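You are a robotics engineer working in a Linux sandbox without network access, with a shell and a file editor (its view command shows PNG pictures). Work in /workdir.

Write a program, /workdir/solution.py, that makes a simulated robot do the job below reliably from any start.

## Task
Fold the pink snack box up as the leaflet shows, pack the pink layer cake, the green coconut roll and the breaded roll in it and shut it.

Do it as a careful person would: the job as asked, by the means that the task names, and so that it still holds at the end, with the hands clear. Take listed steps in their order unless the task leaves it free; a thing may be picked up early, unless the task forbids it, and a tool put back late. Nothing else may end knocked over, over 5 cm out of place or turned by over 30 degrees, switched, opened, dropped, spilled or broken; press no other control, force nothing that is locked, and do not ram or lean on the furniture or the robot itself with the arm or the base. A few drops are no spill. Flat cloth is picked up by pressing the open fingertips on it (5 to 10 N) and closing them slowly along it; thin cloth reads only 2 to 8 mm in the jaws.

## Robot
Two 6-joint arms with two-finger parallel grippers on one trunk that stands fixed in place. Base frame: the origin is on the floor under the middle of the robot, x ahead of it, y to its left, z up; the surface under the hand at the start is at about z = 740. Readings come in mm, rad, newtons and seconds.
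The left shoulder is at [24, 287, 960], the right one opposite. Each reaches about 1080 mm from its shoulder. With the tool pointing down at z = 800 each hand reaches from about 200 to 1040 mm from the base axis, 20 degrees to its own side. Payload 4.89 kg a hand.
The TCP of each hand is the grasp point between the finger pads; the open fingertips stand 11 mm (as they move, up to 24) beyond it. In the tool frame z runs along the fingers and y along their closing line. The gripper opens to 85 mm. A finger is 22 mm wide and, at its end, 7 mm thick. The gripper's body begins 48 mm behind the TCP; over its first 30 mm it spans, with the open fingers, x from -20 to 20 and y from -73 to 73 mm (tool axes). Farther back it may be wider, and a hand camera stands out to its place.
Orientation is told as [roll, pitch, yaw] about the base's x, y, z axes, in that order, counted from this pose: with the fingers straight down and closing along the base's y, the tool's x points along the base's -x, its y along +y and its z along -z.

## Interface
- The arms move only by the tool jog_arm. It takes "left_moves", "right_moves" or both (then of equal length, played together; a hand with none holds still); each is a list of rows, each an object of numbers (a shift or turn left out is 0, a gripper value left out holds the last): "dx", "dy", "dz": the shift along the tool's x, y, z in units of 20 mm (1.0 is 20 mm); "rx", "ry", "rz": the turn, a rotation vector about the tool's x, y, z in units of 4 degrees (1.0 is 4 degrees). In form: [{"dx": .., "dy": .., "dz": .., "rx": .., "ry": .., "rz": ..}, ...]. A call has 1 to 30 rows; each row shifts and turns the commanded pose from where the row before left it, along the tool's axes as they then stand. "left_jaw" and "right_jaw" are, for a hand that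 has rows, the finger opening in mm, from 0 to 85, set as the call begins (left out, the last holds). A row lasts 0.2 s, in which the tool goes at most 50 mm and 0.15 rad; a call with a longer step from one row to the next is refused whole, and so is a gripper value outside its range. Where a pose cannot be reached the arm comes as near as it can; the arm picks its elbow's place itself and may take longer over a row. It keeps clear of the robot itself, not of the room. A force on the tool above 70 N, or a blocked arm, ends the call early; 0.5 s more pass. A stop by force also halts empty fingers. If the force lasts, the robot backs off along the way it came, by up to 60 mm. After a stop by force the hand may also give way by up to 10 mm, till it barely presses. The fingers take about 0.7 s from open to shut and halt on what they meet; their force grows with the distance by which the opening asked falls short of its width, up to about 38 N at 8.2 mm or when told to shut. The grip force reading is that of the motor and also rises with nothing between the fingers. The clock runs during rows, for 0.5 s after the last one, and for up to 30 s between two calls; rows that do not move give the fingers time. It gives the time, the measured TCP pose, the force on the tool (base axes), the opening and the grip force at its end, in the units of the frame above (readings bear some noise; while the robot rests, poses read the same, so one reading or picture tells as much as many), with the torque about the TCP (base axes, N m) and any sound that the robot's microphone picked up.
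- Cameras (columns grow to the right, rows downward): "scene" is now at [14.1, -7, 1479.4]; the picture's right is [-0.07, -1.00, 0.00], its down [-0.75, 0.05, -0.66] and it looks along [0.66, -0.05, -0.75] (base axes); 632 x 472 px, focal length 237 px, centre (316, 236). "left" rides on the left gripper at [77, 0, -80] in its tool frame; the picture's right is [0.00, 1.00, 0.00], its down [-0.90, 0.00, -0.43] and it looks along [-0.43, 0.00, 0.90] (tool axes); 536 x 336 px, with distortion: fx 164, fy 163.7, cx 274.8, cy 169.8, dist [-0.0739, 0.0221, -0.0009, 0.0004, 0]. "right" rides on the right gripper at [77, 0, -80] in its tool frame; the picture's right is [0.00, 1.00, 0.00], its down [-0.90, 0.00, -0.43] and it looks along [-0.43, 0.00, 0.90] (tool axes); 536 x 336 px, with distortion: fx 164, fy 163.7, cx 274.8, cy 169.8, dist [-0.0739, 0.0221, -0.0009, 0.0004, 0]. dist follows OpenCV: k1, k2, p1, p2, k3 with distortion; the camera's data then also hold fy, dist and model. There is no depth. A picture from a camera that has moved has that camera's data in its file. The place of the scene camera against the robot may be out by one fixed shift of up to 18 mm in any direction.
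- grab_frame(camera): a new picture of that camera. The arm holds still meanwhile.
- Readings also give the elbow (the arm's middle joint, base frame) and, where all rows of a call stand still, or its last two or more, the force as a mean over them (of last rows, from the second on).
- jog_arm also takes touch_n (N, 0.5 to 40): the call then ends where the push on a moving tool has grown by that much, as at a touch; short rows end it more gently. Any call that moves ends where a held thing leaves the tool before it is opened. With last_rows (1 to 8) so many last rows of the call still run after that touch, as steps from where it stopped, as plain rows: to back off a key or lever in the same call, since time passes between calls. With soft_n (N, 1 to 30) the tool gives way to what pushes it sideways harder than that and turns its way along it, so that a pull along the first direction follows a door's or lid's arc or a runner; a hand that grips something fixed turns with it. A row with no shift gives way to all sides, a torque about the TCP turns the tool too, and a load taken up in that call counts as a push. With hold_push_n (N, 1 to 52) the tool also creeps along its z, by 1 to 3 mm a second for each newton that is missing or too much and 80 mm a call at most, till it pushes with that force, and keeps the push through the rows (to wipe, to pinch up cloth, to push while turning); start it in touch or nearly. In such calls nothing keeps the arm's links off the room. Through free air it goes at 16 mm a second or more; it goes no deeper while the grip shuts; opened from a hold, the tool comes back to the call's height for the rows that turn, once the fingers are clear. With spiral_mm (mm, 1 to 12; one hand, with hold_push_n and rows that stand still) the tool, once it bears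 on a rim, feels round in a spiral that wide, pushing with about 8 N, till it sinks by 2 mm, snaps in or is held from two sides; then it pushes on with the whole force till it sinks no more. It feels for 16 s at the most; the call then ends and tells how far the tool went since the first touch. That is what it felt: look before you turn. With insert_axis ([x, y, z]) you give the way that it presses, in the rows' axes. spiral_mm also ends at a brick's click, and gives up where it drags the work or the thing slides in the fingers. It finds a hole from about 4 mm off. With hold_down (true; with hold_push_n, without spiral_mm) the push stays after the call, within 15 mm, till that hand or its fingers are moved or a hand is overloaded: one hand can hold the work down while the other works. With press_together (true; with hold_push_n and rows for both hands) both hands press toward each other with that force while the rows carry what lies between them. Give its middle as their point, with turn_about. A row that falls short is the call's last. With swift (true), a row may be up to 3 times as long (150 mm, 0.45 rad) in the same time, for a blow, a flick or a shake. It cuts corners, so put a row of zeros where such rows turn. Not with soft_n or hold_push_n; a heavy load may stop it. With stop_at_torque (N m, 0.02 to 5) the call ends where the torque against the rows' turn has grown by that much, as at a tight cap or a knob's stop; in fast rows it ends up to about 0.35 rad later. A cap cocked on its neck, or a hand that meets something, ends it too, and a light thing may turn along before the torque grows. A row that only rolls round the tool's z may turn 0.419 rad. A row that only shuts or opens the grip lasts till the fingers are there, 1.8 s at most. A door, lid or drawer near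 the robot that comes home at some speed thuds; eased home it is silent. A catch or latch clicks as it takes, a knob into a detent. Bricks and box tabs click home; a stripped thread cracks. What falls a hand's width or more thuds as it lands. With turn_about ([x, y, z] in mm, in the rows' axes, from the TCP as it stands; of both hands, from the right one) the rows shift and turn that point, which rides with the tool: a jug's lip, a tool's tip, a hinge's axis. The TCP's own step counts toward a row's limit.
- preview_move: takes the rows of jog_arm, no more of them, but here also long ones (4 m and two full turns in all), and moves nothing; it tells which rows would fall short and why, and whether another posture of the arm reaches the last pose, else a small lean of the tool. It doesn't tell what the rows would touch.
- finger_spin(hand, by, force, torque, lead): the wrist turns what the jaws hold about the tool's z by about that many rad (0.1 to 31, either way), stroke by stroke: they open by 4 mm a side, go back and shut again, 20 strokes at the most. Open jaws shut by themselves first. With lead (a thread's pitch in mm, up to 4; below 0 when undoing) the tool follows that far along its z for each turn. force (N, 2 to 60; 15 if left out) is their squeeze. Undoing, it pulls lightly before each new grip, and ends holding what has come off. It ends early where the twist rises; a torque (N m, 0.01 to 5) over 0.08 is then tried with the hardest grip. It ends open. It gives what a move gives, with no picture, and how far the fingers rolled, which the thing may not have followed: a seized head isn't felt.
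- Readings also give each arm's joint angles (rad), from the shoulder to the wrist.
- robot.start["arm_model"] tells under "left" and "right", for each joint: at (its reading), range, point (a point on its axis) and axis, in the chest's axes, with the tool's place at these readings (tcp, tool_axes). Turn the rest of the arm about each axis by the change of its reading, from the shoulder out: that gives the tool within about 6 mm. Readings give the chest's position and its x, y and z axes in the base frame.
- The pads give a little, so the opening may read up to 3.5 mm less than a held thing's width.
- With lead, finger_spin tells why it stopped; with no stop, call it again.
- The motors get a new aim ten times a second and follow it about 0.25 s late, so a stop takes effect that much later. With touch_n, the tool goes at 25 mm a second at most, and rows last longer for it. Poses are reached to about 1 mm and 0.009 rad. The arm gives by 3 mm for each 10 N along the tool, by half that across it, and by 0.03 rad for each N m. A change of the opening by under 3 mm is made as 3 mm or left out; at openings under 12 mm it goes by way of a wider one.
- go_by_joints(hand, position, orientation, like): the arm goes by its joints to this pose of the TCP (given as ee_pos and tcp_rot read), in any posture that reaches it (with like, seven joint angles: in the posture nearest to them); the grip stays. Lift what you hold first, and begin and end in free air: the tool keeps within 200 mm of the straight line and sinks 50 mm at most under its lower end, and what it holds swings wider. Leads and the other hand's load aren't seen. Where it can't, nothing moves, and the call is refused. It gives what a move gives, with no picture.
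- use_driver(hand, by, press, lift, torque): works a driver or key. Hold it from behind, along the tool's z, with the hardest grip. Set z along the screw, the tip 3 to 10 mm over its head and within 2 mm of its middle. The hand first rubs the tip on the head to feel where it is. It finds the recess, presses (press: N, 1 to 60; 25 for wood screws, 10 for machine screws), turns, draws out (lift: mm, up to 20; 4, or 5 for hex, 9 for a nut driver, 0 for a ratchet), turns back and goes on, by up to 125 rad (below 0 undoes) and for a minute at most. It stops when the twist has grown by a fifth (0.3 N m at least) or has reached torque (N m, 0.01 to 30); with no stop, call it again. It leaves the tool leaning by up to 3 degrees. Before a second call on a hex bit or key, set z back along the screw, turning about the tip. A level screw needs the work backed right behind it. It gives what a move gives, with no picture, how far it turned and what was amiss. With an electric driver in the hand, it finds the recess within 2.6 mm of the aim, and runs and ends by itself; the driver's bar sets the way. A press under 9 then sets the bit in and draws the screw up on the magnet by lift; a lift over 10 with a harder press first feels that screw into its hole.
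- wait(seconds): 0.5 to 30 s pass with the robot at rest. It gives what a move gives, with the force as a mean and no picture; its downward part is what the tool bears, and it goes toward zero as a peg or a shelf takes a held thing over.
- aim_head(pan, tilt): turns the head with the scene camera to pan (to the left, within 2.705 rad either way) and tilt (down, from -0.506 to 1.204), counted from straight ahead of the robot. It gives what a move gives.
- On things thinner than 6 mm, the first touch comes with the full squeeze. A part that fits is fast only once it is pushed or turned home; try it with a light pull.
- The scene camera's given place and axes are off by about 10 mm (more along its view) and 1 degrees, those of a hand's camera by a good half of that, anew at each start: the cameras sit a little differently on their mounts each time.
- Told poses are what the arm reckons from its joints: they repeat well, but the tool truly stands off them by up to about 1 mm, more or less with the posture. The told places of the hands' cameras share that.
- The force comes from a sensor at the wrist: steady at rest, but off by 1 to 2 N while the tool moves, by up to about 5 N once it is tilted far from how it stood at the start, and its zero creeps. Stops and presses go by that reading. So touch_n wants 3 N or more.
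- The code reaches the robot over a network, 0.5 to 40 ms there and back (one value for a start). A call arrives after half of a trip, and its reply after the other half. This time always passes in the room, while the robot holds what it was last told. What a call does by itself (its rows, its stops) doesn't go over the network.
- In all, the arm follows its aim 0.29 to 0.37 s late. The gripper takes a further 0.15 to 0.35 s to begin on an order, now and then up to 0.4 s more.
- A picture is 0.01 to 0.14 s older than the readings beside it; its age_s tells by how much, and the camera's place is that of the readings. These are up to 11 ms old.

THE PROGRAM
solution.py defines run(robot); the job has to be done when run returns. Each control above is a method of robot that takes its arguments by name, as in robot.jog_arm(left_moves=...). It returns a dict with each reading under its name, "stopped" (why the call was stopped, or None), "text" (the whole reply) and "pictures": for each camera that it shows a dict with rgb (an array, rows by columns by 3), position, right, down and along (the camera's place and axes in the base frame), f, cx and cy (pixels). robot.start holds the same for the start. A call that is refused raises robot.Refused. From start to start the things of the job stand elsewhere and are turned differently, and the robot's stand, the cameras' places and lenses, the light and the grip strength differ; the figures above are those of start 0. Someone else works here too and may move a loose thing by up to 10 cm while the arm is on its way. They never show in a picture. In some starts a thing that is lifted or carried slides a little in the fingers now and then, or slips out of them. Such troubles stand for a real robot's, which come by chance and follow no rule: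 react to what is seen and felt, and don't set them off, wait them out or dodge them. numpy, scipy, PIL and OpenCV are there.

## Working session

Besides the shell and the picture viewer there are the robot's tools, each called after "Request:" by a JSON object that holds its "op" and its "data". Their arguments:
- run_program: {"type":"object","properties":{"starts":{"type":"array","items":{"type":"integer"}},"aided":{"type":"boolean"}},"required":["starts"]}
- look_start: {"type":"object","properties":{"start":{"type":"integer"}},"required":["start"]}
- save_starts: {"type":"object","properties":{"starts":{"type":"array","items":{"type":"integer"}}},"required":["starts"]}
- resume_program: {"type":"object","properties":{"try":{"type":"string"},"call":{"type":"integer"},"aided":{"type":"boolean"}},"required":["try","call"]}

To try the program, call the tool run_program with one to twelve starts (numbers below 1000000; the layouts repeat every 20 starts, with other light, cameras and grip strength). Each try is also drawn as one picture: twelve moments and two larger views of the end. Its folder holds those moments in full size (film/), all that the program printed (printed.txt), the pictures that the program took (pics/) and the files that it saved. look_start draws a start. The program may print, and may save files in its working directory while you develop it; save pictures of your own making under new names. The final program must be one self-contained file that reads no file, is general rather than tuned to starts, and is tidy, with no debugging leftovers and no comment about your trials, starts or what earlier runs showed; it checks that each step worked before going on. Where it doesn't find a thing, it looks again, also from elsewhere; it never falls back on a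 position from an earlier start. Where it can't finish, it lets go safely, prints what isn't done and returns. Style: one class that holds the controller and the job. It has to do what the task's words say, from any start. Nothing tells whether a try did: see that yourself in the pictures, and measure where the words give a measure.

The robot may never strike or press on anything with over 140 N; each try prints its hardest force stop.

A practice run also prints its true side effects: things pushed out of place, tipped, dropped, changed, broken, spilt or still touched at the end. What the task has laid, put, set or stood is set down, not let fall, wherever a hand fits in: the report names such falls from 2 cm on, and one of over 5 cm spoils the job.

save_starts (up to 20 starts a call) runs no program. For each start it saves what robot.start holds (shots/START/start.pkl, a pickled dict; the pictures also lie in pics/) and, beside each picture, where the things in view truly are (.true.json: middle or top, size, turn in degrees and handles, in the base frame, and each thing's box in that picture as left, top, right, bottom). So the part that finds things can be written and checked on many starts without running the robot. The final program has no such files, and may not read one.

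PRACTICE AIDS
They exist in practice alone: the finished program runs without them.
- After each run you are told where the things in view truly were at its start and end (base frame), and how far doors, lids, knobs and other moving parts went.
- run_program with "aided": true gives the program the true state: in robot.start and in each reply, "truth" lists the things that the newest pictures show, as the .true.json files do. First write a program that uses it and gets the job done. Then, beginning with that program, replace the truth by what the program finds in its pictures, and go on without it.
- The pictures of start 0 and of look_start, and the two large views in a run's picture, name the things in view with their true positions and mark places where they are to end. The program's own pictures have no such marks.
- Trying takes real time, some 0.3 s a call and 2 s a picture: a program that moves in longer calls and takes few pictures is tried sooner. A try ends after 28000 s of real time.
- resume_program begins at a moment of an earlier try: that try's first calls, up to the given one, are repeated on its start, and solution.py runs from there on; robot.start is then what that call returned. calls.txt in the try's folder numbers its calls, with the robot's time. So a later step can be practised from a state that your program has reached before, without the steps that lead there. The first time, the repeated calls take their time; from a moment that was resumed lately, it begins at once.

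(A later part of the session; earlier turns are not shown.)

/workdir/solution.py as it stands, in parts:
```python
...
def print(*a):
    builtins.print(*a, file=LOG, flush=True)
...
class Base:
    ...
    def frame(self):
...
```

View /workdir/v/a.png

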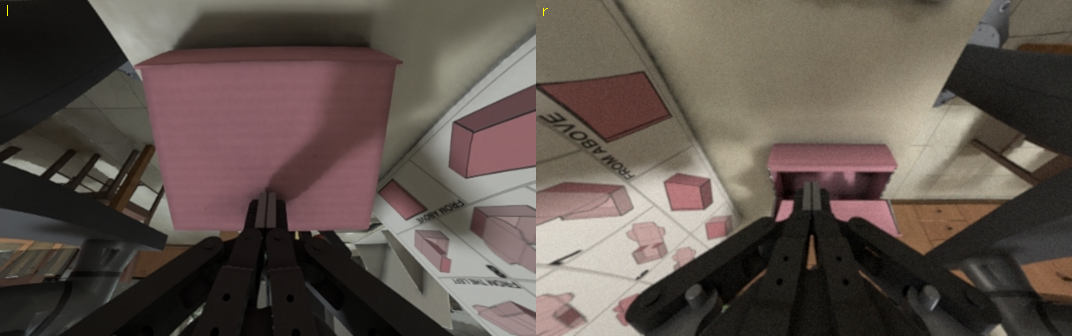

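```bash
cd /workdir && cat > dev/core.py <<'EOF'
"""Folds the pink snack box, packs the three snacks in it and shuts it.

Lengths are in mm and angles in degrees. The work is planned in the box frame: its origin lies on
the table under the middle of the box's floor, y points to the lid and z up.
"""
import cv2
import numpy as np
from scipy.spatial.transform import Rotation

TABLE_Z = 740.0
UP = np.array([0.0, 0.0, 1.0])
FINGERS_DOWN = np.diag([-1.0, 1.0, -1.0])

# The card: its thickness, the places of its creases and the lengths of its panels.
CARD = 3.0
SIDE_X, WALL_Y, EAR_Y, WING_X = 86.6, 66.6, 63.2, 82.1
WALL, WALL_TOP, INNER_WALL, LID, FLAP = 50.0, 6.8, 48.0, 123.2, 42.5
RIM_Z = WALL + CARD

# Points of the shut fingertips in the tool frame: the middle, the corner on the camera's side
# (heel) and the corner opposite (toe).
TIP = np.array([0.0, 0.0, 24.0])
HEEL = np.array([11.0, 0.0, 24.0])
TOE = np.array([-11.0, 0.0, 24.0])
ARM_STIFFNESS = 2.4  # N/mm
OUTWARD = {"left": 1, "right": -1}


class Setback(Exception):
    """A step did not go as it should."""


def turn(axis, angle):
    return Rotation.from_euler(axis, angle, degrees=True).as_matrix()


def cos_sin(angle):
    return np.cos(np.radians(angle)), np.sin(np.radians(angle))


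def across(hand, lean=0.0):
    """Fingers closing along x, the camera and the lean of the wrist to the hand's own side."""
    return turn("x", -OUTWARD[hand] * lean) @ turn("z", -90 * OUTWARD[hand]) @ FINGERS_DOWN


def along(hand, lean=0.0):
    """Fingers closing along y, the camera to the robot, the wrist leaning to the hand's own side."""
    return turn("x", -OUTWARD[hand] * lean) @ FINGERS_DOWN


def reach(opening):
    """How far the fingertips stand beyond the TCP at this opening."""
    return np.sqrt(57.0**2 - (opening / 2 - 6.0) ** 2) - 32.65


def sweep(first, last, step):
    return np.linspace(first, last, int(np.ceil(abs(last - first) / step)) + 1)


class BoxPacker:
    def __init__(self, robot):
        self.robot = robot
        self.state = robot.start
        self.origin, self.axes = TABLE_Z * UP, np.eye(3)
        self.aims = {}  # commanded poses of the hands that press on something
        self.tare = {"left": np.zeros(3), "right": np.zeros(3)}
        self.clicks = 0

    # ------------------------------------------------------------------ moving

    def pose(self, hand, point=TIP, commanded=False):
        """Place of a tool point and orientation of the hand, in the box frame."""
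        if commanded and hand in self.aims:
            tcp, axes = self.aims[hand]
        else:
            tcp = np.array(self.state[hand + "_ee_pos"], float)
            axes = Rotation.from_euler("xyz", self.state[hand + "_tcp_rot"]).as_matrix() @ FINGERS_DOWN
        return self.axes.T @ (tcp + axes @ point - self.origin), self.axes.T @ axes

    def force(self, hand):
        return self.axes.T @ (np.array(self.state[hand + "_force"]) - self.tare[hand])

    def zero_force(self, hand):
        self.tare[hand] = np.array(self.state[hand + "_force"], float)

    def plan_rows(self, hand, path, point, step):
        """Rows that lead the tool point along the path of places or (place, orientation) pairs."""
        place, axes = self.pose(hand, point, commanded=True)
        rows = []
        for waypoint in path:
            goal, goal_axes = waypoint if len(waypoint) == 2 else (waypoint, axes)
            shift = np.asarray(goal, float) - place
            spin = Rotation.from_matrix(axes.T @ goal_axes).as_rotvec(degrees=True)
            count = max(1, int(np.ceil(max(np.linalg.norm(shift) / step, np.linalg.norm(spin) / 7))))
            for _ in range(count):
                turned = axes @ Rotation.from_rotvec(spin / count, degrees=True).as_matrix()
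                stride = axes.T @ (shift / count + (axes - turned) @ point)
                values = [*(stride / 20), *(spin / count / 4)]
                rows.append(dict(zip(("dx", "dy", "dz", "rx", "ry", "rz"), map(float, values))))
                axes = turned
            place = place + shift
        self.aims[hand] = self.origin + self.axes @ (place - axes @ point), self.axes @ axes
        return rows

    def take_reply(self, reply):
        self.state = reply
        self.clicks += sum(line.count("click") for line in reply["text"].splitlines() if line.startswith("heard"))

    def jog(self, **order):
        self.take_reply(self.robot.jog_arm(**order))
        if self.state["stopped"]:
            self.aims.clear()
            raise Setback(self.state["stopped"])

    def move(self, hand, *path, point=TIP, step=30.0, jaw=None, pressing=False):
        """Moves one hand. A move that ends pressing keeps its commanded pose for the next one."""
        rows = self.plan_rows(hand, path, point, step)
        grip = {} if jaw is None else {hand + "_jaw": float(jaw)}
        for first in range(0, len(rows), 30):
            self.jog(**{hand + "_moves": rows[first : first + 30]}, **grip)
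        if not pressing:
            del self.aims[hand]

    def shift(self, hand, by, **options):
        self.move(hand, self.pose(hand, commanded=True)[0] + by, **options)

    def wait(self, seconds):
        self.take_reply(self.robot.wait(seconds=seconds))

    def bear(self, hand, load, sideways=(0.0, 0.0, 0.0)):
        """Trims a pressing hand till it pushes down with the load and sideways as asked."""
        for _ in range(4):
            error = self.force(hand) + sideways - load * UP
            if np.linalg.norm(error) < 2.5:
                return
            self.shift(hand, np.clip(error / (1.2 * ARM_STIFFNESS), -5, 5), step=3, pressing=True)

    def hold(self, hand, place, lean, load=32.0, point=HEEL):
        """Comes down on a place with shut fingers and holds it against the table."""
        place = np.asarray(place, float)
        self.travel(hand, place + 4 * UP, across(hand, lean), point)
        self.zero_force(hand)
        self.move(hand, place - 0.6 * load / ARM_STIFFNESS * UP, point=point, step=3, pressing=True)
        self.bear(hand, load)

    def let_go(self, hand):
        self.move(hand, self.pose(hand)[0], self.pose(hand)[0] + 8 * UP, step=4)

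    def travel(self, hand, place, axes, point=TIP, jaw=0, height=100.0):
        """Goes up, over and down to a place."""
        here = self.pose(hand, point)[0]
        height = max(height, place[2])
        rise = [(*here[:2], height)] if here[2] < height - 1 else []
        self.move(hand, *rise, ((*place[:2], height), axes), point=point, jaw=jaw)
        self.move(hand, (place, axes), point=point, step=20)

    def stand_by(self, hand):
        self.travel(hand, (0, 300 if hand == "left" else -170, 130), across(hand))

    # ------------------------------------------------------------------ folding

    def slide_blank(self, goal, yaw):
        """Slides the flat blank under both hands to a place and turn given in the base frame."""
        spots = {"left": np.array([30.0, 170.0, CARD]), "right": np.array([0.0, -10.0, CARD])}
        for hand, spot in spots.items():
            self.hold(hand, spot, 0, load=8, point=TIP)
        shift = self.axes.T @ (np.array([*goal, TABLE_Z]) - self.origin)
        spin = yaw - np.degrees(np.arctan2(self.axes[1, 0], self.axes[0, 0]))
        order = {}
        for hand in spots:
            place, axes = self.pose(hand, commanded=True)
            path = [(shift * t + turn("z", spin * t) @ place, turn("z", spin * t) @ axes) for t in sweep(0, 1, 0.04)]
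            order[hand + "_moves"] = self.plan_rows(hand, path, TIP, 45)
        self.jog(**order)
        for hand in spots:
            self.let_go(hand)

    def pry_up(self, hand, holder, crease, out, length, axes, squeeze=13.0, angle=22.0):
        """Starts a flat panel upward by pressing a finger's flank on its edge and rising with it.

        Returns the tool point that touches and the function that gives its place for a fold angle
        and a distance from the crease.
        """
        crease, out = np.array([*crease, 0.0]), np.array([*out, 0.0])
        point = TOE if axes[:, 0] @ out > 0 else HEEL

        def arc(angle, radius):
            c, s = cos_sin(angle)
            return crease + (radius * c + CARD / 2 * s) * out + (radius * s - CARD / 2 * c + 0.5) * UP

        self.travel(hand, crease + (length + 8) * out + 5 * UP, axes, point)
        self.zero_force(hand)
        self.bear(holder, self.force(holder)[2], 0.4 * squeeze * out)
        for attempt in range(5):
            radius = length - squeeze / ARM_STIFFNESS
            self.move(hand, arc(0, length + 5), arc(0, radius), point=point, step=2, pressing=True)
            self.log("edge", hand, point)
            radius -= np.clip((squeeze + attempt - self.force(hand) @ out) / ARM_STIFFNESS, -3, 4)
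            self.move(hand, *[arc(a, radius) for a in sweep(0, angle, 2)], point=point, pressing=True)
            self.log("pried", hand, point)
            if self.force(hand) @ out > 2.5:
                return point, arc
            self.move(hand, self.pose(hand, point)[0] + 14 * out, point=point, step=5)
        raise Setback("a panel would not come up")

    def crease(self, hand, holder, crease, out, length, axes, angle, dwell):
        """Folds a flat panel over to an angle, holds it there and lets it spring back."""
        point, arc = self.pry_up(hand, holder, crease, out, length, axes)
        radius = length - 7.5
        self.move(hand, *[arc(a, radius) for a in sweep(25, 90, 4)], point=point)
        self.move(hand, *[arc(a, radius) for a in sweep(95, angle, 6)], point=point, pressing=True)
        self.wait(dwell)
        self.log("creased", hand, point)
        self.move(hand, *[arc(a, radius) for a in sweep(angle, 0.58 * angle - 18, 9)], point=point)
        self.log("rest", hand, point)

    def fold_ear(self, hand, side, angle):
        """Sweeps an ear on the hand's end of the box round its crease."""
        end = OUTWARD[hand]

        def place(a, z):
            c, s = cos_sin(a)
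            off = CARD / 2 + 10.5 * abs(c) + 11 * abs(s)
            return side * (SIDE_X - 36 * s + off * c), end * (EAR_Y + 36 * c + off * s), z

        self.travel(hand, place(-25, 22), across(hand))
        self.move(hand, *[place(a, 22 - 4 * a / angle) for a in sweep(-15, angle, 9)])
        self.wait(5)
        self.log("ear", hand)
        back = sweep(angle, 0.58 * angle - 14, 9)
        self.move(hand, *map(place, back, np.linspace(18, 11, len(back))))
        self.log("earrest", hand)

    def fold_sides(self):
        self.hold("left", (0, 15, CARD), 40)
        for side in (1, -1):
            self.locate()
            self.crease("right", "left", (side * SIDE_X, -12), (side, 0), WALL, along("right"), 146, 8)
            self.travel("right", (side * 60, -120, 100), along("right"))
        self.bear("left", 32)

    def fold_front_ears(self):
        self.locate()
        for side in (-1, 1):
            self.fold_ear("right", side, 145)

    def fold_front_wall(self):
        self.locate()
        length = WALL + WALL_TOP + INNER_WALL
        point, arc = self.pry_up("right", "left", (0, -WALL_Y), (0, -1), length, across("right"), angle=14)
        path = [arc(a, length - np.interp(a, [0, 30, 60, 100], [6.5, 8, 12, 20])) for a in sweep(17, 100, 3)]
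        self.move("right", *path, point=point)
        self.log("raised", "right", point)
        self.move("right", (0, -42, 81), (0, -35, 72), point=TOE, step=3)
        self.log("over", "right", TOE)

        def place(dip):
            c, s = cos_sin(dip)
            radius = np.interp(dip, [-20, 0, 48], [20, 28, 44])
            return 0, -60 + radius * c + CARD / 2 * s, 50 - radius * s + CARD / 2 * c

        for dips in ((-20, -10), (-5, 0), (5, 15), (20, 40), (45, 66)):
            self.move("right", *map(place, sweep(*dips, 5)), point=HEEL, step=3, pressing=True)
            self.log("dip%d" % dips[1], "right", HEEL)
        self.bear("left", 32, (0, 5, 0))
        for y, z in ((-50, 16), (-56, 24), (-64, 30), (-64, 16), (-64, 6)):
            self.move("right", (0, y, z), point=HEEL, step=2, pressing=True)
            self.log("in", "right", HEEL)
        self.move("right", (0, -56, 10), (0, -45, 16), point=HEEL, step=3)
        self.log("off", "right", HEEL)
        self.bear("left", 32)
        self.hold("right", (0, -63, RIM_Z), 0, load=42, point=TIP)
        self.wait(1)
        self.log("seated", "right")
        self.let_go("right")
        if self.clicks < 2:
            raise Setback("the tabs did not click home")

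    def fold_back_ears(self):
        self.let_go("left")
        self.stand_by("left")
        self.hold("right", (0, 0, CARD), 35, load=20)
        self.locate()
        for side in (-1, 1):
            self.fold_ear("left", side, 160)
        self.stand_by("left")
        self.let_go("right")

    def fold_lid_edges(self):
        self.hold("right", (0, 160, CARD), 36)
        self.locate()
        for side in (-1, 1):
            self.travel("left", (side * 60, 300, 100), along("left"))
            self.crease("left", "right", (side * WING_X, 200), (side, 0), FLAP, along("left"), 160, 6)
            self.travel("left", (side * 60, 300, 100), along("left"))
        self.crease("left", "right", (0, WALL_Y + WALL + LID), (0, 1), FLAP, across("left"), 115, 2)
        self.stand_by("left")
        self.bear("right", 20)
        self.let_go("right")

    def lid_place(self, wall, lid, radius):
        """The place on the lid's outside at this distance from its crease."""
        (c, s), (lid_c, lid_s) = cos_sin(wall), cos_sin(wall + lid)
        y = WALL_Y + WALL * c + radius * lid_c + CARD / 2 * lid_s
        return np.array([0, y, CARD / 2 + WALL * s + radius * lid_s - CARD / 2 * lid_c])

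    def hold_rim(self):
        self.hold("right", (30, -68, RIM_Z), 20, load=18, point=np.array([-4.0, 0.0, 24.0]))

    def raise_back_wall(self):
        self.locate()
        self.hold_rim()
        length = WALL + LID + 1
        point, arc = self.pry_up("left", "right", (0, WALL_Y), (0, 1), length, across("left", 32), 8, 16)
EOF
cat > dev/aid.py <<'EOF'

# ---- development aids
import pickle
np.set_printoptions(precision=1, suppress=True, linewidth=200)
LOG = open('log.txt', 'w')
SHORT = {'back wall':'BW','left side':'LS','right side':'RS','left back ear':'LBE','right back ear':'RBE','left front ear':'LFE','right front ear':'RFE','lid':'LID','front wall':'FW','wall top':'WT','inner wall':'IW','left lid wing':'LW','right lid wing':'RW','lid flap':'FL'}
class Dev(BoxPacker):
    def __init__(self, robot):
        super().__init__(robot)
        self.truth = {}; self.told = {}; self.seen = {}; self.calls = 0
        if 'left_ee_pos' not in robot.start: self.wait(0.5)
        self.note(self.state)
    def note(self, r):
        t = r.get('truth') or []
        if isinstance(t, dict): t = t['things']
        self.seen = {x['name']: x for x in t}
        self.truth.update(self.seen)
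    def take_reply(self, r):
        super().take_reply(r); self.note(r)
        odd = [l for l in r['text'].split('\n') if l and not l.startswith(('time_s', 'left', 'right', 'chest', 'head', 'stops so far'))]
        if odd: self.say('TEXT', str(odd)[:150])
    def say(self, *a):
        print('%.1f' % self.state['time_s'], *a, file=LOG, flush=True)
    def angles(self):
        out = []
        for n, s in SHORT.items():
            x = self.seen.get('pink snack box ' + n)
            if x and abs(x['now'] - self.told.get(s, 0)) > .6:
                self.told[s] = x['now']; out.append('%s=%.0f' % (s, x['now']))
        b = self.seen.get('pink snack box')
        if b:
            v = '(%d,%d,%d)' % (*b['centre'][:2], b['yaw'])
            if v != self.told.get('box'): out.append(v)
            self.told['box'] = v
        return ' '.join(out)
    def log(self, tag, hand, point=TIP):
        f = lambda v: ','.join('%.0f' % x for x in v)
        self.say(tag, ','.join('%.1f' % x for x in self.pose(hand, point)[0]), 'L', f(self.force('left')), 'R', f(self.force('right')), self.angles(), *(['w', self.state[hand + '_gripper_width']] if self.state[hand + '_gripper_width'] > 1 else []))
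    def locate(self):
        b = self.truth['pink snack box']
        self.origin = np.array([*b['centre'][:2], 740.]); self.axes = turn('z', b['yaw'])
        num = den = 0
        for n in ('back wall', 'front wall', 'left side', 'right side', 'lid', 'lid flap', 'wall top', 'inner wall'):
            x = self.seen.get('pink snack box ' + n)
            for k in ('centre', 'pivot') if x else ():
                v = self.axes.T @ (np.array(x[k]) - self.origin)
                num += v[0] * v[1] * (1 if 'side' in n else -1); den += v[0]**2 + v[1]**2
        self.axes = turn('z', b['yaw'] + np.clip(np.degrees(num / (den + 1e4)), -.5, .5))
    def snap(self, cam, name):
        r = self.robot.grab_frame(camera=cam); self.note(r)
        pickle.dump(r['pictures'][cam], open(name + '.pkl', 'wb'))
        self.say('snap', name, self.angles())
EOF
cat > dev/mk <<'EOF'
#!/bin/bash
cd /workdir; cat dev/core.py dev/aid.py - > solution.py; python3 -m py_compile solution.py
EOF
chmod +x dev/mk; dev/mk <<'EOF'
def run(robot):
    b = Dev(robot); b.locate()
    b.slide_blank((615, 70), 0); b.locate(); b.stand_by('right')
    b.fold_sides(); b.fold_front_ears(); b.fold_front_wall(); b.fold_back_ears(); b.fold_lid_edges()
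EOF
```

```text
(no output)
```

Request:
{"op": "run_program", "data": {"starts": [0], "aided": true}}

```text
start 0: the program crashed; ended at 114 s after 46 calls; force stops 1, the hardest at 70 N; side effects: kue box is still touched; kue box left front ear is still touched; picture: runs/032_start0/film.png
truly, at the start (base frame, mm): pink snack box middle [639.0, 79.0, 741.0], turned 4.0 degrees; pink layer cake middle [565.0, -247.0, 754.0], turned -90.0 degrees; pink snack box inside top [639.0, 81.0, 743.0], turned 4.0 degrees; green coconut roll middle [640.0, -241.0, 755.0], turned -86.0 degrees; breaded roll middle [715.0, -236.0, 755.0], turned -82.0 degrees; pink snack box back wall middle [632.0, 171.0, 741.0], turned to -0.0 degrees (shut 90.0, open 0.0); pink snack box left side middle [528.0, 71.0, 741.0], turned to -0.0 degrees (shut 90.0, open 0.0); pink snack box left back ear middle [521.0, 162.0, 741.0], turned to 0.0 degrees (shut 90.0, open 0.0); pink snack box right side middle [751.0, 87.0, 741.0], turned to -0.0 degrees (shut 90.0, open 0.0); pink snack box right back ear middle [744.0, 178.0, 741.0], turned to 0.0 degrees (shut 90.0, open 0.0); pink snack box lid middle [626.0, 257.0, 741.0], turned to -0.0 degrees (shut 90.0, open 0.0); pink snack box front wall middle [646.0, -12.0, 741.0], turned to -0.0 degrees (shut 90.0, open 0.0); pink snack box wall top middle [648.0, -41.0, 741.0], turned to -0.0 degrees (shut 90.0, open 0.0); pink snack box left lid wing middle [525.0, 252.0, 741.0], turned to 0.0 degrees (shut 90.0, open 0.0); pink snack box right lid wing middle [726.0, 267.0, 741.0], turned to 0.0 degrees (shut 90.0, open 0.0); pink snack box left front ear middle [535.0, -21.0, 741.0], turned to -0.0 degrees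 (shut 90.0, open 0.0)
truly, at the end (base frame, mm): pink snack box middle [641.0, 94.0, 742.0], turned 12.0 degrees; pink layer cake middle [565.0, -247.0, 754.0], turned -90.0 degrees; pink snack box inside top [640.0, 96.0, 743.0], turned 12.0 degrees; green coconut roll middle [640.0, -241.0, 755.0], turned -86.0 degrees; breaded roll middle [715.0, -236.0, 755.0], turned -82.0 degrees; pink snack box left front ear middle [589.0, -11.0, 762.0], turned to 0.9 degrees (shut 90.0, open 0.0); pink snack box left side middle [570.0, 80.0, 762.0], turned to 124.4 degrees (shut 90.0, open 0.0); pink snack box back wall middle [622.0, 184.0, 741.0], turned to 0.0 degrees (shut 90.0, open 0.0); pink snack box front wall middle [659.0, 4.0, 742.0], turned to 0.0 degrees (shut 90.0, open 0.0); pink snack box left back ear middle [549.0, 168.0, 764.0], turned to -7.4 degrees (shut 90.0, open 0.0); pink snack box wall top middle [665.0, -23.0, 742.0], turned to 0.5 degrees (shut 90.0, open 0.0); pink snack box right side middle [733.0, 113.0, 766.0], turned to 72.8 degrees (shut 90.0, open 0.0); pink snack box inner wall middle [671.0, -51.0, 742.0], turned to 1.2 degrees (shut 90.0, open 0.0); pink snack box right back ear middle [714.0, 203.0, 765.0], turned to -0.1 degrees (shut 90.0, open 0.0); pink snack box right front ear middle [752.0, 23.0, 765.0], turned to -0.8 degrees (shut 90.0, open 0.0); pink snack box lid middle [605.0, 269.0, 741.0], turned to 0.0 degrees (shut 90.0, open 0.0)
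truly, parts that move: pink snack box back wall turns from 90 (shut) to 0 (open) degrees: -0 at the start, -0 to -0 on the way, 0 at the end; pink snack box left side turns from 90 (shut) to 0 (open) degrees: -0 at the start, -0 to 143.1 on the way, 124.4 at the end; pink snack box left back ear turns from 90 (shut) to 0 (open) degrees: 0 at the start, -19.3 to 0 on the way, -7.4 at the end; pink snack box right side turns from 90 (shut) to 0 (open) degrees: -0 at the start, -0 to 141.3 on the way, 72.8 at the end; pink snack box right back ear turns from 90 (shut) to 0 (open) degrees: 0 at the start, -13.9 to 0 on the way, -0.1 at the end; pink snack box lid turns from 90 (shut) to 0 (open) degrees: -0 at the start, -0 to -0 on the way, 0 at the end; pink snack box front wall turns from 90 (shut) to 0 (open) degrees: -0 at the start, -0 to -0 on the way, 0 at the end; pink snack box wall top turns from 90 (shut) to 0 (open) degrees: -0 at the start, -0 to 0.5 on the way, 0.5 at the end
Traceback (most recent call last):
  File "solution.py", line 370, in run
    b.fold_sides(); b.fold_front_ears(); b.fold_front_wall(); b.fold_back_ears(); b.fold_lid_edges()
                    ~~~~~~~~~~~~~~~~~^^
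  File "solution.py", line 245, in fold_front_ears
    self.fold_ear("right", side, 145)
    ~~~~~~~~~~~~~^^^^^^^^^^^^^^^^^^^^
  File "solution.py", line 227, in fold_ear
    self.move(hand, *[place(a, 22 - 4 * a / angle) for a in sweep(-15, angle, 9)])
    ~~~~~~~~~^^^^^^^^^^^^^^^^^^^^^^^^^^^^^^^^^^^^^^^^^^^^^^^^^^^^^^^^^^^^^^^^^^^^^
  File "solution.py", line 120, in move
    self.jog(**{hand + "_moves": rows[first : first + 30]}, **grip)
    ~~~~~~~~^^^^^^^^^^^^^^^^^^^^^^^^^^^^^^^^^^^^^^^^^^^^^^^^^^^^^^^
  File "solution.py", line 113, in jog
    raise Setback(self.state["stopped"])
<run_path>.Setback: stopped in row 19 (left hand): the force on the tool passed its limit at 70 N (the readings are from after the stop); the commanded pose is now the measured one
```

```bash
cd /workdir && dev/pr
```

```text
/workdir/runs/032_start0
44.7 edge 136.1,-12,0.2 L -5,1,33 R 13,1,-0 (623,72,2)
47.9 pried 132.9,-12.2,17.3 L -6,1,33 R 14,1,-0 RS=20 (622,72,2)
63.4 creased 53.9,-11.8,28.3 L -6,1,32 R 5,-1,5 RS=141 RBE=-14 RFE=-14
66.1 rest 104.3,-12.3,39.4 L -5,0,33 R -0,-0,0 RS=83 RBE=-1 RFE=-1
77.4 edge -135.7,-11.5,-2.0 L 5,-1,30 R -12,1,3 
80.6 pried -133.5,-11.6,12.9 L 6,-2,30 R -12,1,-1 LS=17 (623,72,2)
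96.1 creased -52.7,-11.7,27.3 L 7,-1,30 R -7,-0,4 LS=143 LBE=-19 LFE=-19
98.8 rest -103,-11.7,39.1 L 6,-1,30 R 0,1,-0 LS=84 LBE=-7 LFE=-7
114.0 TEXT ['stopped in row 19 (left hand): the force on the tool passed its limit at 70 N (the readings are from after the stop); the commanded pose is now the 
```

```bash
cd /workdir; cat dev/core.py; echo ------; cat dev/aid.py; echo -----; cat dev/mk dev/pr dev/mont
```

```text
"""Folds the pink snack box, packs the three snacks in it and shuts it.

Lengths are in mm and angles in degrees. The work is planned in the box frame: its origin lies on
the table under the middle of the box's floor, y points to the lid and z up.
"""
import cv2
import numpy as np
from scipy.spatial.transform import Rotation

TABLE_Z = 740.0
UP = np.array([0.0, 0.0, 1.0])
FINGERS_DOWN = np.diag([-1.0, 1.0, -1.0])

# The card: its thickness, the places of its creases and the lengths of its panels.
CARD = 3.0
SIDE_X, WALL_Y, EAR_Y, WING_X = 86.6, 66.6, 63.2, 82.1
WALL, WALL_TOP, INNER_WALL, LID, FLAP = 50.0, 6.8, 48.0, 123.2, 42.5
RIM_Z = WALL + CARD

# Points of the shut fingertips in the tool frame: the middle, the corner on the camera's side
# (heel) and the corner opposite (toe).
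TIP = np.array([0.0, 0.0, 24.0])
HEEL = np.array([11.0, 0.0, 24.0])
TOE = np.array([-11.0, 0.0, 24.0])
ARM_STIFFNESS = 2.4  # N/mm
OUTWARD = {"left": 1, "right": -1}


class Setback(Exception):
    """A step did not go as it should."""


def turn(axis, angle):
    return Rotation.from_euler(axis, angle, degrees=True).as_matrix()


def cos_sin(angle):
    return np.cos(np.radians(angle)), np.sin(np.radians(angle))


def across(hand, lean=0.0):
    """Fingers closing along x, the camera and the lean of the wrist to the hand's own side."""
    return turn("x", -OUTWARD[hand] * lean) @ turn("z", -90 * OUTWARD[hand]) @ FINGERS_DOWN


def along(hand, lean=0.0):
    """Fingers closing along y, the camera to the robot, the wrist leaning to the hand's own side."""
    return turn("x", -OUTWARD[hand] * lean) @ FINGERS_DOWN


def reach(opening):
    """How far the fingertips stand beyond the TCP at this opening."""
    return np.sqrt(57.0**2 - (opening / 2 - 6.0) ** 2) - 32.65


def sweep(first, last, step):
    return np.linspace(first, last, int(np.ceil(abs(last - first) / step)) + 1)


class BoxPacker:
    def __init__(self, robot):
        self.robot = robot
        self.state = robot.start
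        self.origin, self.axes = TABLE_Z * UP, np.eye(3)
        self.aims = {}  # commanded poses of the hands that press on something
        self.tare = {"left": np.zeros(3), "right": np.zeros(3)}
        self.clicks = 0

    # ------------------------------------------------------------------ moving

    def pose(self, hand, point=TIP, commanded=False):
        """Place of a tool point and orientation of the hand, in the box frame."""
        if commanded and hand in self.aims:
            tcp, axes = self.aims[hand]
        else:
            tcp = np.array(self.state[hand + "_ee_pos"], float)
            axes = Rotation.from_euler("xyz", self.state[hand + "_tcp_rot"]).as_matrix() @ FINGERS_DOWN
        return self.axes.T @ (tcp + axes @ point - self.origin), self.axes.T @ axes

    def force(self, hand):
        return self.axes.T @ (np.array(self.state[hand + "_force"]) - self.tare[hand])

    def zero_force(self, hand):
        self.tare[hand] = np.array(self.state[hand + "_force"], float)

    def plan_rows(self, hand, path, point, step):
        """Rows that lead the tool point along the path of places or (place, orientation) pairs."""
        place, axes = self.pose(hand, point, commanded=True)
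        rows = []
        for waypoint in path:
            goal, goal_axes = waypoint if len(waypoint) == 2 else (waypoint, axes)
            shift = np.asarray(goal, float) - place
            spin = Rotation.from_matrix(axes.T @ goal_axes).as_rotvec(degrees=True)
            count = max(1, int(np.ceil(max(np.linalg.norm(shift) / step, np.linalg.norm(spin) / 7))))
            for _ in range(count):
                turned = axes @ Rotation.from_rotvec(spin / count, degrees=True).as_matrix()
                stride = axes.T @ (shift / count + (axes - turned) @ point)
                values = [*(stride / 20), *(spin / count / 4)]
                rows.append(dict(zip(("dx", "dy", "dz", "rx", "ry", "rz"), map(float, values))))
                axes = turned
            place = place + shift
        self.aims[hand] = self.origin + self.axes @ (place - axes @ point), self.axes @ axes
        return rows

    def take_reply(self, reply):
        self.state = reply
        self.clicks += sum(line.count("click") for line in reply["text"].splitlines() if line.startswith("heard"))

    def jog(self, **order):
        self.take_reply(self.robot.jog_arm(**order))
        if self.state["stopped"]:
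            self.aims.clear()
            raise Setback(self.state["stopped"])

    def move(self, hand, *path, point=TIP, step=30.0, jaw=None, pressing=False):
        """Moves one hand. A move that ends pressing keeps its commanded pose for the next one."""
        rows = self.plan_rows(hand, path, point, step)
        grip = {} if jaw is None else {hand + "_jaw": float(jaw)}
        for first in range(0, len(rows), 30):
            self.jog(**{hand + "_moves": rows[first : first + 30]}, **grip)
        if not pressing:
            del self.aims[hand]

    def shift(self, hand, by, **options):
        self.move(hand, self.pose(hand, commanded=True)[0] + by, **options)

    def wait(self, seconds):
        self.take_reply(self.robot.wait(seconds=seconds))

    def bear(self, hand, load, sideways=(0.0, 0.0, 0.0)):
        """Trims a pressing hand till it pushes down with the load and sideways as asked."""
        for _ in range(4):
            error = self.force(hand) + sideways - load * UP
            if np.linalg.norm(error) < 2.5:
                return
            self.shift(hand, np.clip(error / (1.2 * ARM_STIFFNESS), -5, 5), step=3, pressing=True)

    def hold(self, hand, place, lean, load=32.0, point=HEEL):
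        """Comes down on a place with shut fingers and holds it against the table."""
        place = np.asarray(place, float)
        self.travel(hand, place + 4 * UP, across(hand, lean), point)
        self.zero_force(hand)
        self.move(hand, place - 0.6 * load / ARM_STIFFNESS * UP, point=point, step=3, pressing=True)
        self.bear(hand, load)

    def let_go(self, hand):
        self.move(hand, self.pose(hand)[0], self.pose(hand)[0] + 8 * UP, step=4)

    def travel(self, hand, place, axes, point=TIP, jaw=0, height=100.0):
        """Goes up, over and down to a place."""
        here = self.pose(hand, point)[0]
        height = max(height, place[2])
        rise = [(*here[:2], height)] if here[2] < height - 1 else []
        self.move(hand, *rise, ((*place[:2], height), axes), point=point, jaw=jaw)
        self.move(hand, (place, axes), point=point, step=20)

    def stand_by(self, hand):
        self.travel(hand, (0, 300 if hand == "left" else -170, 130), across(hand))

    # ------------------------------------------------------------------ folding

    def slide_blank(self, goal, yaw):
        """Slides the flat blank under both hands to a place and turn given in the base frame."""
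        spots = {"left": np.array([30.0, 170.0, CARD]), "right": np.array([0.0, -10.0, CARD])}
        for hand, spot in spots.items():
            self.hold(hand, spot, 0, load=8, point=TIP)
        shift = self.axes.T @ (np.array([*goal, TABLE_Z]) - self.origin)
        spin = yaw - np.degrees(np.arctan2(self.axes[1, 0], self.axes[0, 0]))
        order = {}
        for hand in spots:
            place, axes = self.pose(hand, commanded=True)
            path = [(shift * t + turn("z", spin * t) @ place, turn("z", spin * t) @ axes) for t in sweep(0, 1, 0.04)]
            order[hand + "_moves"] = self.plan_rows(hand, path, TIP, 45)
        self.jog(**order)
        for hand in spots:
            self.let_go(hand)

    def pry_up(self, hand, holder, crease, out, length, axes, squeeze=13.0, angle=22.0):
        """Starts a flat panel upward by pressing a finger's flank on its edge and rising with it.

        Returns the tool point that touches and the function that gives its place for a fold angle
        and a distance from the crease.
        """
        crease, out = np.array([*crease, 0.0]), np.array([*out, 0.0])
        point = TOE if axes[:, 0] @ out > 0 else HEEL

        def arc(angle, radius):
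            c, s = cos_sin(angle)
            return crease + (radius * c + CARD / 2 * s) * out + (radius * s - CARD / 2 * c + 0.5) * UP

        self.travel(hand, crease + (length + 8) * out + 5 * UP, axes, point)
        self.zero_force(hand)
        self.bear(holder, self.force(holder)[2], 0.4 * squeeze * out)
        for attempt in range(5):
            radius = length - squeeze / ARM_STIFFNESS
            self.move(hand, arc(0, length + 5), arc(0, radius), point=point, step=2, pressing=True)
            self.log("edge", hand, point)
            radius -= np.clip((squeeze + attempt - self.force(hand) @ out) / ARM_STIFFNESS, -3, 4)
            self.move(hand, *[arc(a, radius) for a in sweep(0, angle, 2)], point=point, pressing=True)
            self.log("pried", hand, point)
            if self.force(hand) @ out > 2.5:
                return point, arc
            self.move(hand, self.pose(hand, point)[0] + 14 * out, point=point, step=5)
        raise Setback("a panel would not come up")

    def crease(self, hand, holder, crease, out, length, axes, angle, dwell):
        """Folds a flat panel over to an angle, holds it there and lets it spring back."""
        point, arc = self.pry_up(hand, holder, crease, out, length, axes)
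        radius = length - 7.5
        self.move(hand, *[arc(a, radius) for a in sweep(25, 90, 4)], point=point)
        self.move(hand, *[arc(a, radius) for a in sweep(95, angle, 6)], point=point, pressing=True)
        self.wait(dwell)
        self.log("creased", hand, point)
        self.move(hand, *[arc(a, radius) for a in sweep(angle, 0.58 * angle - 18, 9)], point=point)
        self.log("rest", hand, point)

    def fold_ear(self, hand, side, angle):
        """Sweeps an ear on the hand's end of the box round its crease."""
        end = OUTWARD[hand]

        def place(a, z):
            c, s = cos_sin(a)
            off = CARD / 2 + 10.5 * abs(c) + 11 * abs(s)
            return side * (SIDE_X - 36 * s + off * c), end * (EAR_Y + 36 * c + off * s), z

        self.travel(hand, place(-25, 22), across(hand))
        self.move(hand, *[place(a, 22 - 4 * a / angle) for a in sweep(-15, angle, 9)])
        self.wait(5)
        self.log("ear", hand)
        back = sweep(angle, 0.58 * angle - 14, 9)
        self.move(hand, *map(place, back, np.linspace(18, 11, len(back))))
        self.log("earrest", hand)

    def fold_sides(self):
        self.hold("left", (0, 15, CARD), 40)
        for side in (1, -1):
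            self.locate()
            self.crease("right", "left", (side * SIDE_X, -12), (side, 0), WALL, along("right"), 146, 8)
            self.travel("right", (side * 60, -120, 100), along("right"))
        self.bear("left", 32)

    def fold_front_ears(self):
        self.locate()
        for side in (-1, 1):
            self.fold_ear("right", side, 145)

    def fold_front_wall(self):
        self.locate()
        length = WALL + WALL_TOP + INNER_WALL
        point, arc = self.pry_up("right", "left", (0, -WALL_Y), (0, -1), length, across("right"), angle=14)
        path = [arc(a, length - np.interp(a, [0, 30, 60, 100], [6.5, 8, 12, 20])) for a in sweep(17, 100, 3)]
        self.move("right", *path, point=point)
        self.log("raised", "right", point)
        self.move("right", (0, -42, 81), (0, -35, 72), point=TOE, step=3)
        self.log("over", "right", TOE)

        def place(dip):
            c, s = cos_sin(dip)
            radius = np.interp(dip, [-20, 0, 48], [20, 28, 44])
            return 0, -60 + radius * c + CARD / 2 * s, 50 - radius * s + CARD / 2 * c

        for dips in ((-20, -10), (-5, 0), (5, 15), (20, 40), (45, 66)):
            self.move("right", *map(place, sweep(*dips, 5)), point=HEEL, step=3, pressing=True)
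            self.log("dip%d" % dips[1], "right", HEEL)
        self.bear("left", 32, (0, 5, 0))
        for y, z in ((-50, 16), (-56, 24), (-64, 30), (-64, 16), (-64, 6)):
            self.move("right", (0, y, z), point=HEEL, step=2, pressing=True)
            self.log("in", "right", HEEL)
        self.move("right", (0, -56, 10), (0, -45, 16), point=HEEL, step=3)
        self.log("off", "right", HEEL)
        self.bear("left", 32)
        self.hold("right", (0, -63, RIM_Z), 0, load=42, point=TIP)
        self.wait(1)
        self.log("seated", "right")
        self.let_go("right")
        if self.clicks < 2:
            raise Setback("the tabs did not click home")

    def fold_back_ears(self):
        self.let_go("left")
        self.stand_by("left")
        self.hold("right", (0, 0, CARD), 35, load=20)
        self.locate()
        for side in (-1, 1):
            self.fold_ear("left", side, 160)
        self.stand_by("left")
        self.let_go("right")

    def fold_lid_edges(self):
        self.hold("right", (0, 160, CARD), 36)
        self.locate()
        for side in (-1, 1):
            self.travel("left", (side * 60, 300, 100), along("left"))
            self.crease("left", "right", (side * WING_X, 200), (side, 0), FLAP, along("left"), 160, 6)
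            self.travel("left", (side * 60, 300, 100), along("left"))
        self.crease("left", "right", (0, WALL_Y + WALL + LID), (0, 1), FLAP, across("left"), 115, 2)
        self.stand_by("left")
        self.bear("right", 20)
        self.let_go("right")

    def lid_place(self, wall, lid, radius):
        """The place on the lid's outside at this distance from its crease."""
        (c, s), (lid_c, lid_s) = cos_sin(wall), cos_sin(wall + lid)
        y = WALL_Y + WALL * c + radius * lid_c + CARD / 2 * lid_s
        return np.array([0, y, CARD / 2 + WALL * s + radius * lid_s - CARD / 2 * lid_c])

    def hold_rim(self):
        self.hold("right", (30, -68, RIM_Z), 20, load=18, point=np.array([-4.0, 0.0, 24.0]))

    def raise_back_wall(self):
        self.locate()
        self.hold_rim()
        length = WALL + LID + 1
        point, arc = self.pry_up("left", "right", (0, WALL_Y), (0, 1), length, across("left", 32), 8, 16)
------

# ---- development aids
import pickle
np.set_printoptions(precision=1, suppress=True, linewidth=200)
LOG = open('log.txt', 'w')
SHORT = {'back wall':'BW','left side':'LS','right side':'RS','left back ear':'LBE','right back ear':'RBE','left front ear':'LFE','right front ear':'RFE','lid':'LID','front wall':'FW','wall top':'WT','inner wall':'IW','left lid wing':'LW','right lid wing':'RW','lid flap':'FL'}
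class Dev(BoxPacker):
    def __init__(self, robot):
        super().__init__(robot)
        self.truth = {}; self.told = {}; self.seen = {}; self.calls = 0
        if 'left_ee_pos' not in robot.start: self.wait(0.5)
        self.note(self.state)
    def note(self, r):
        t = r.get('truth') or []
        if isinstance(t, dict): t = t['things']
        self.seen = {x['name']: x for x in t}
        self.truth.update(self.seen)
    def take_reply(self, r):
        super().take_reply(r); self.note(r)
        odd = [l for l in r['text'].split('\n') if l and not l.startswith(('time_s', 'left', 'right', 'chest', 'head', 'stops so far'))]
        if odd: self.say('TEXT', str(odd)[:150])
    def say(self, *a):
        print('%.1f' % self.state['time_s'], *a, file=LOG, flush=True)
    def angles(self):
        out = []
        for n, s in SHORT.items():
            x = self.seen.get('pink snack box ' + n)
            if x and abs(x['now'] - self.told.get(s, 0)) > .6:
                self.told[s] = x['now']; out.append('%s=%.0f' % (s, x['now']))
        b = self.seen.get('pink snack box')
        if b:
            v = '(%d,%d,%d)' % (*b['centre'][:2], b['yaw'])
            if v != self.told.get('box'): out.append(v)
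            self.told['box'] = v
        return ' '.join(out)
    def log(self, tag, hand, point=TIP):
        f = lambda v: ','.join('%.0f' % x for x in v)
        self.say(tag, ','.join('%.1f' % x for x in self.pose(hand, point)[0]), 'L', f(self.force('left')), 'R', f(self.force('right')), self.angles(), *(['w', self.state[hand + '_gripper_width']] if self.state[hand + '_gripper_width'] > 1 else []))
    def locate(self):
        b = self.truth['pink snack box']
        self.origin = np.array([*b['centre'][:2], 740.]); self.axes = turn('z', b['yaw'])
        num = den = 0
        for n in ('back wall', 'front wall', 'left side', 'right side', 'lid', 'lid flap', 'wall top', 'inner wall'):
            x = self.seen.get('pink snack box ' + n)
            for k in ('centre', 'pivot') if x else ():
                v = self.axes.T @ (np.array(x[k]) - self.origin)
                num += v[0] * v[1] * (1 if 'side' in n else -1); den += v[0]**2 + v[1]**2
        self.axes = turn('z', b['yaw'] + np.clip(np.degrees(num / (den + 1e4)), -.5, .5))
    def snap(self, cam, name):
        r = self.robot.grab_frame(camera=cam); self.note(r)
        pickle.dump(r['pictures'][cam], open(name + '.pkl', 'wb'))
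        self.say('snap', name, self.angles())
-----
#!/bin/bash
cd /workdir; cat dev/core.py dev/aid.py - > solution.py; python3 -m py_compile solution.py
#!/bin/bash
d=$(ls -d /workdir/runs/* | tail -${1:-1} | head -1); echo $d; cut -c1-${2:-200} $d/log.txt | sed 's/\.0,/,/g; s/  */ /g'
#!/usr/bin/env python3
import sys, glob, pickle, cv2, numpy as np, os
d = sorted(glob.glob('/workdir/runs/*'))[-int(os.environ.get('N', 1))]
fs = [d + '/' + n + '.pkl' for n in sys.argv[1:]] or sorted(glob.glob(d + '/*.pkl'), key=os.path.getmtime)
ims = [cv2.resize(pickle.load(open(f, 'rb'))['rgb'], (536, 336)) for f in fs]
for im, f in zip(ims, fs): cv2.putText(im, os.path.basename(f)[:-4], (5, 15), 0, .5, (255, 255, 0))
k = 2 if len(ims) <= 4 else 3
while len(ims) % k: ims.append(ims[0] * 0)
cv2.imwrite('/workdir/v/a.png', np.vstack([np.hstack(ims[i:i + k]) for i in range(0, len(ims), k)])[:, :, ::-1])
```

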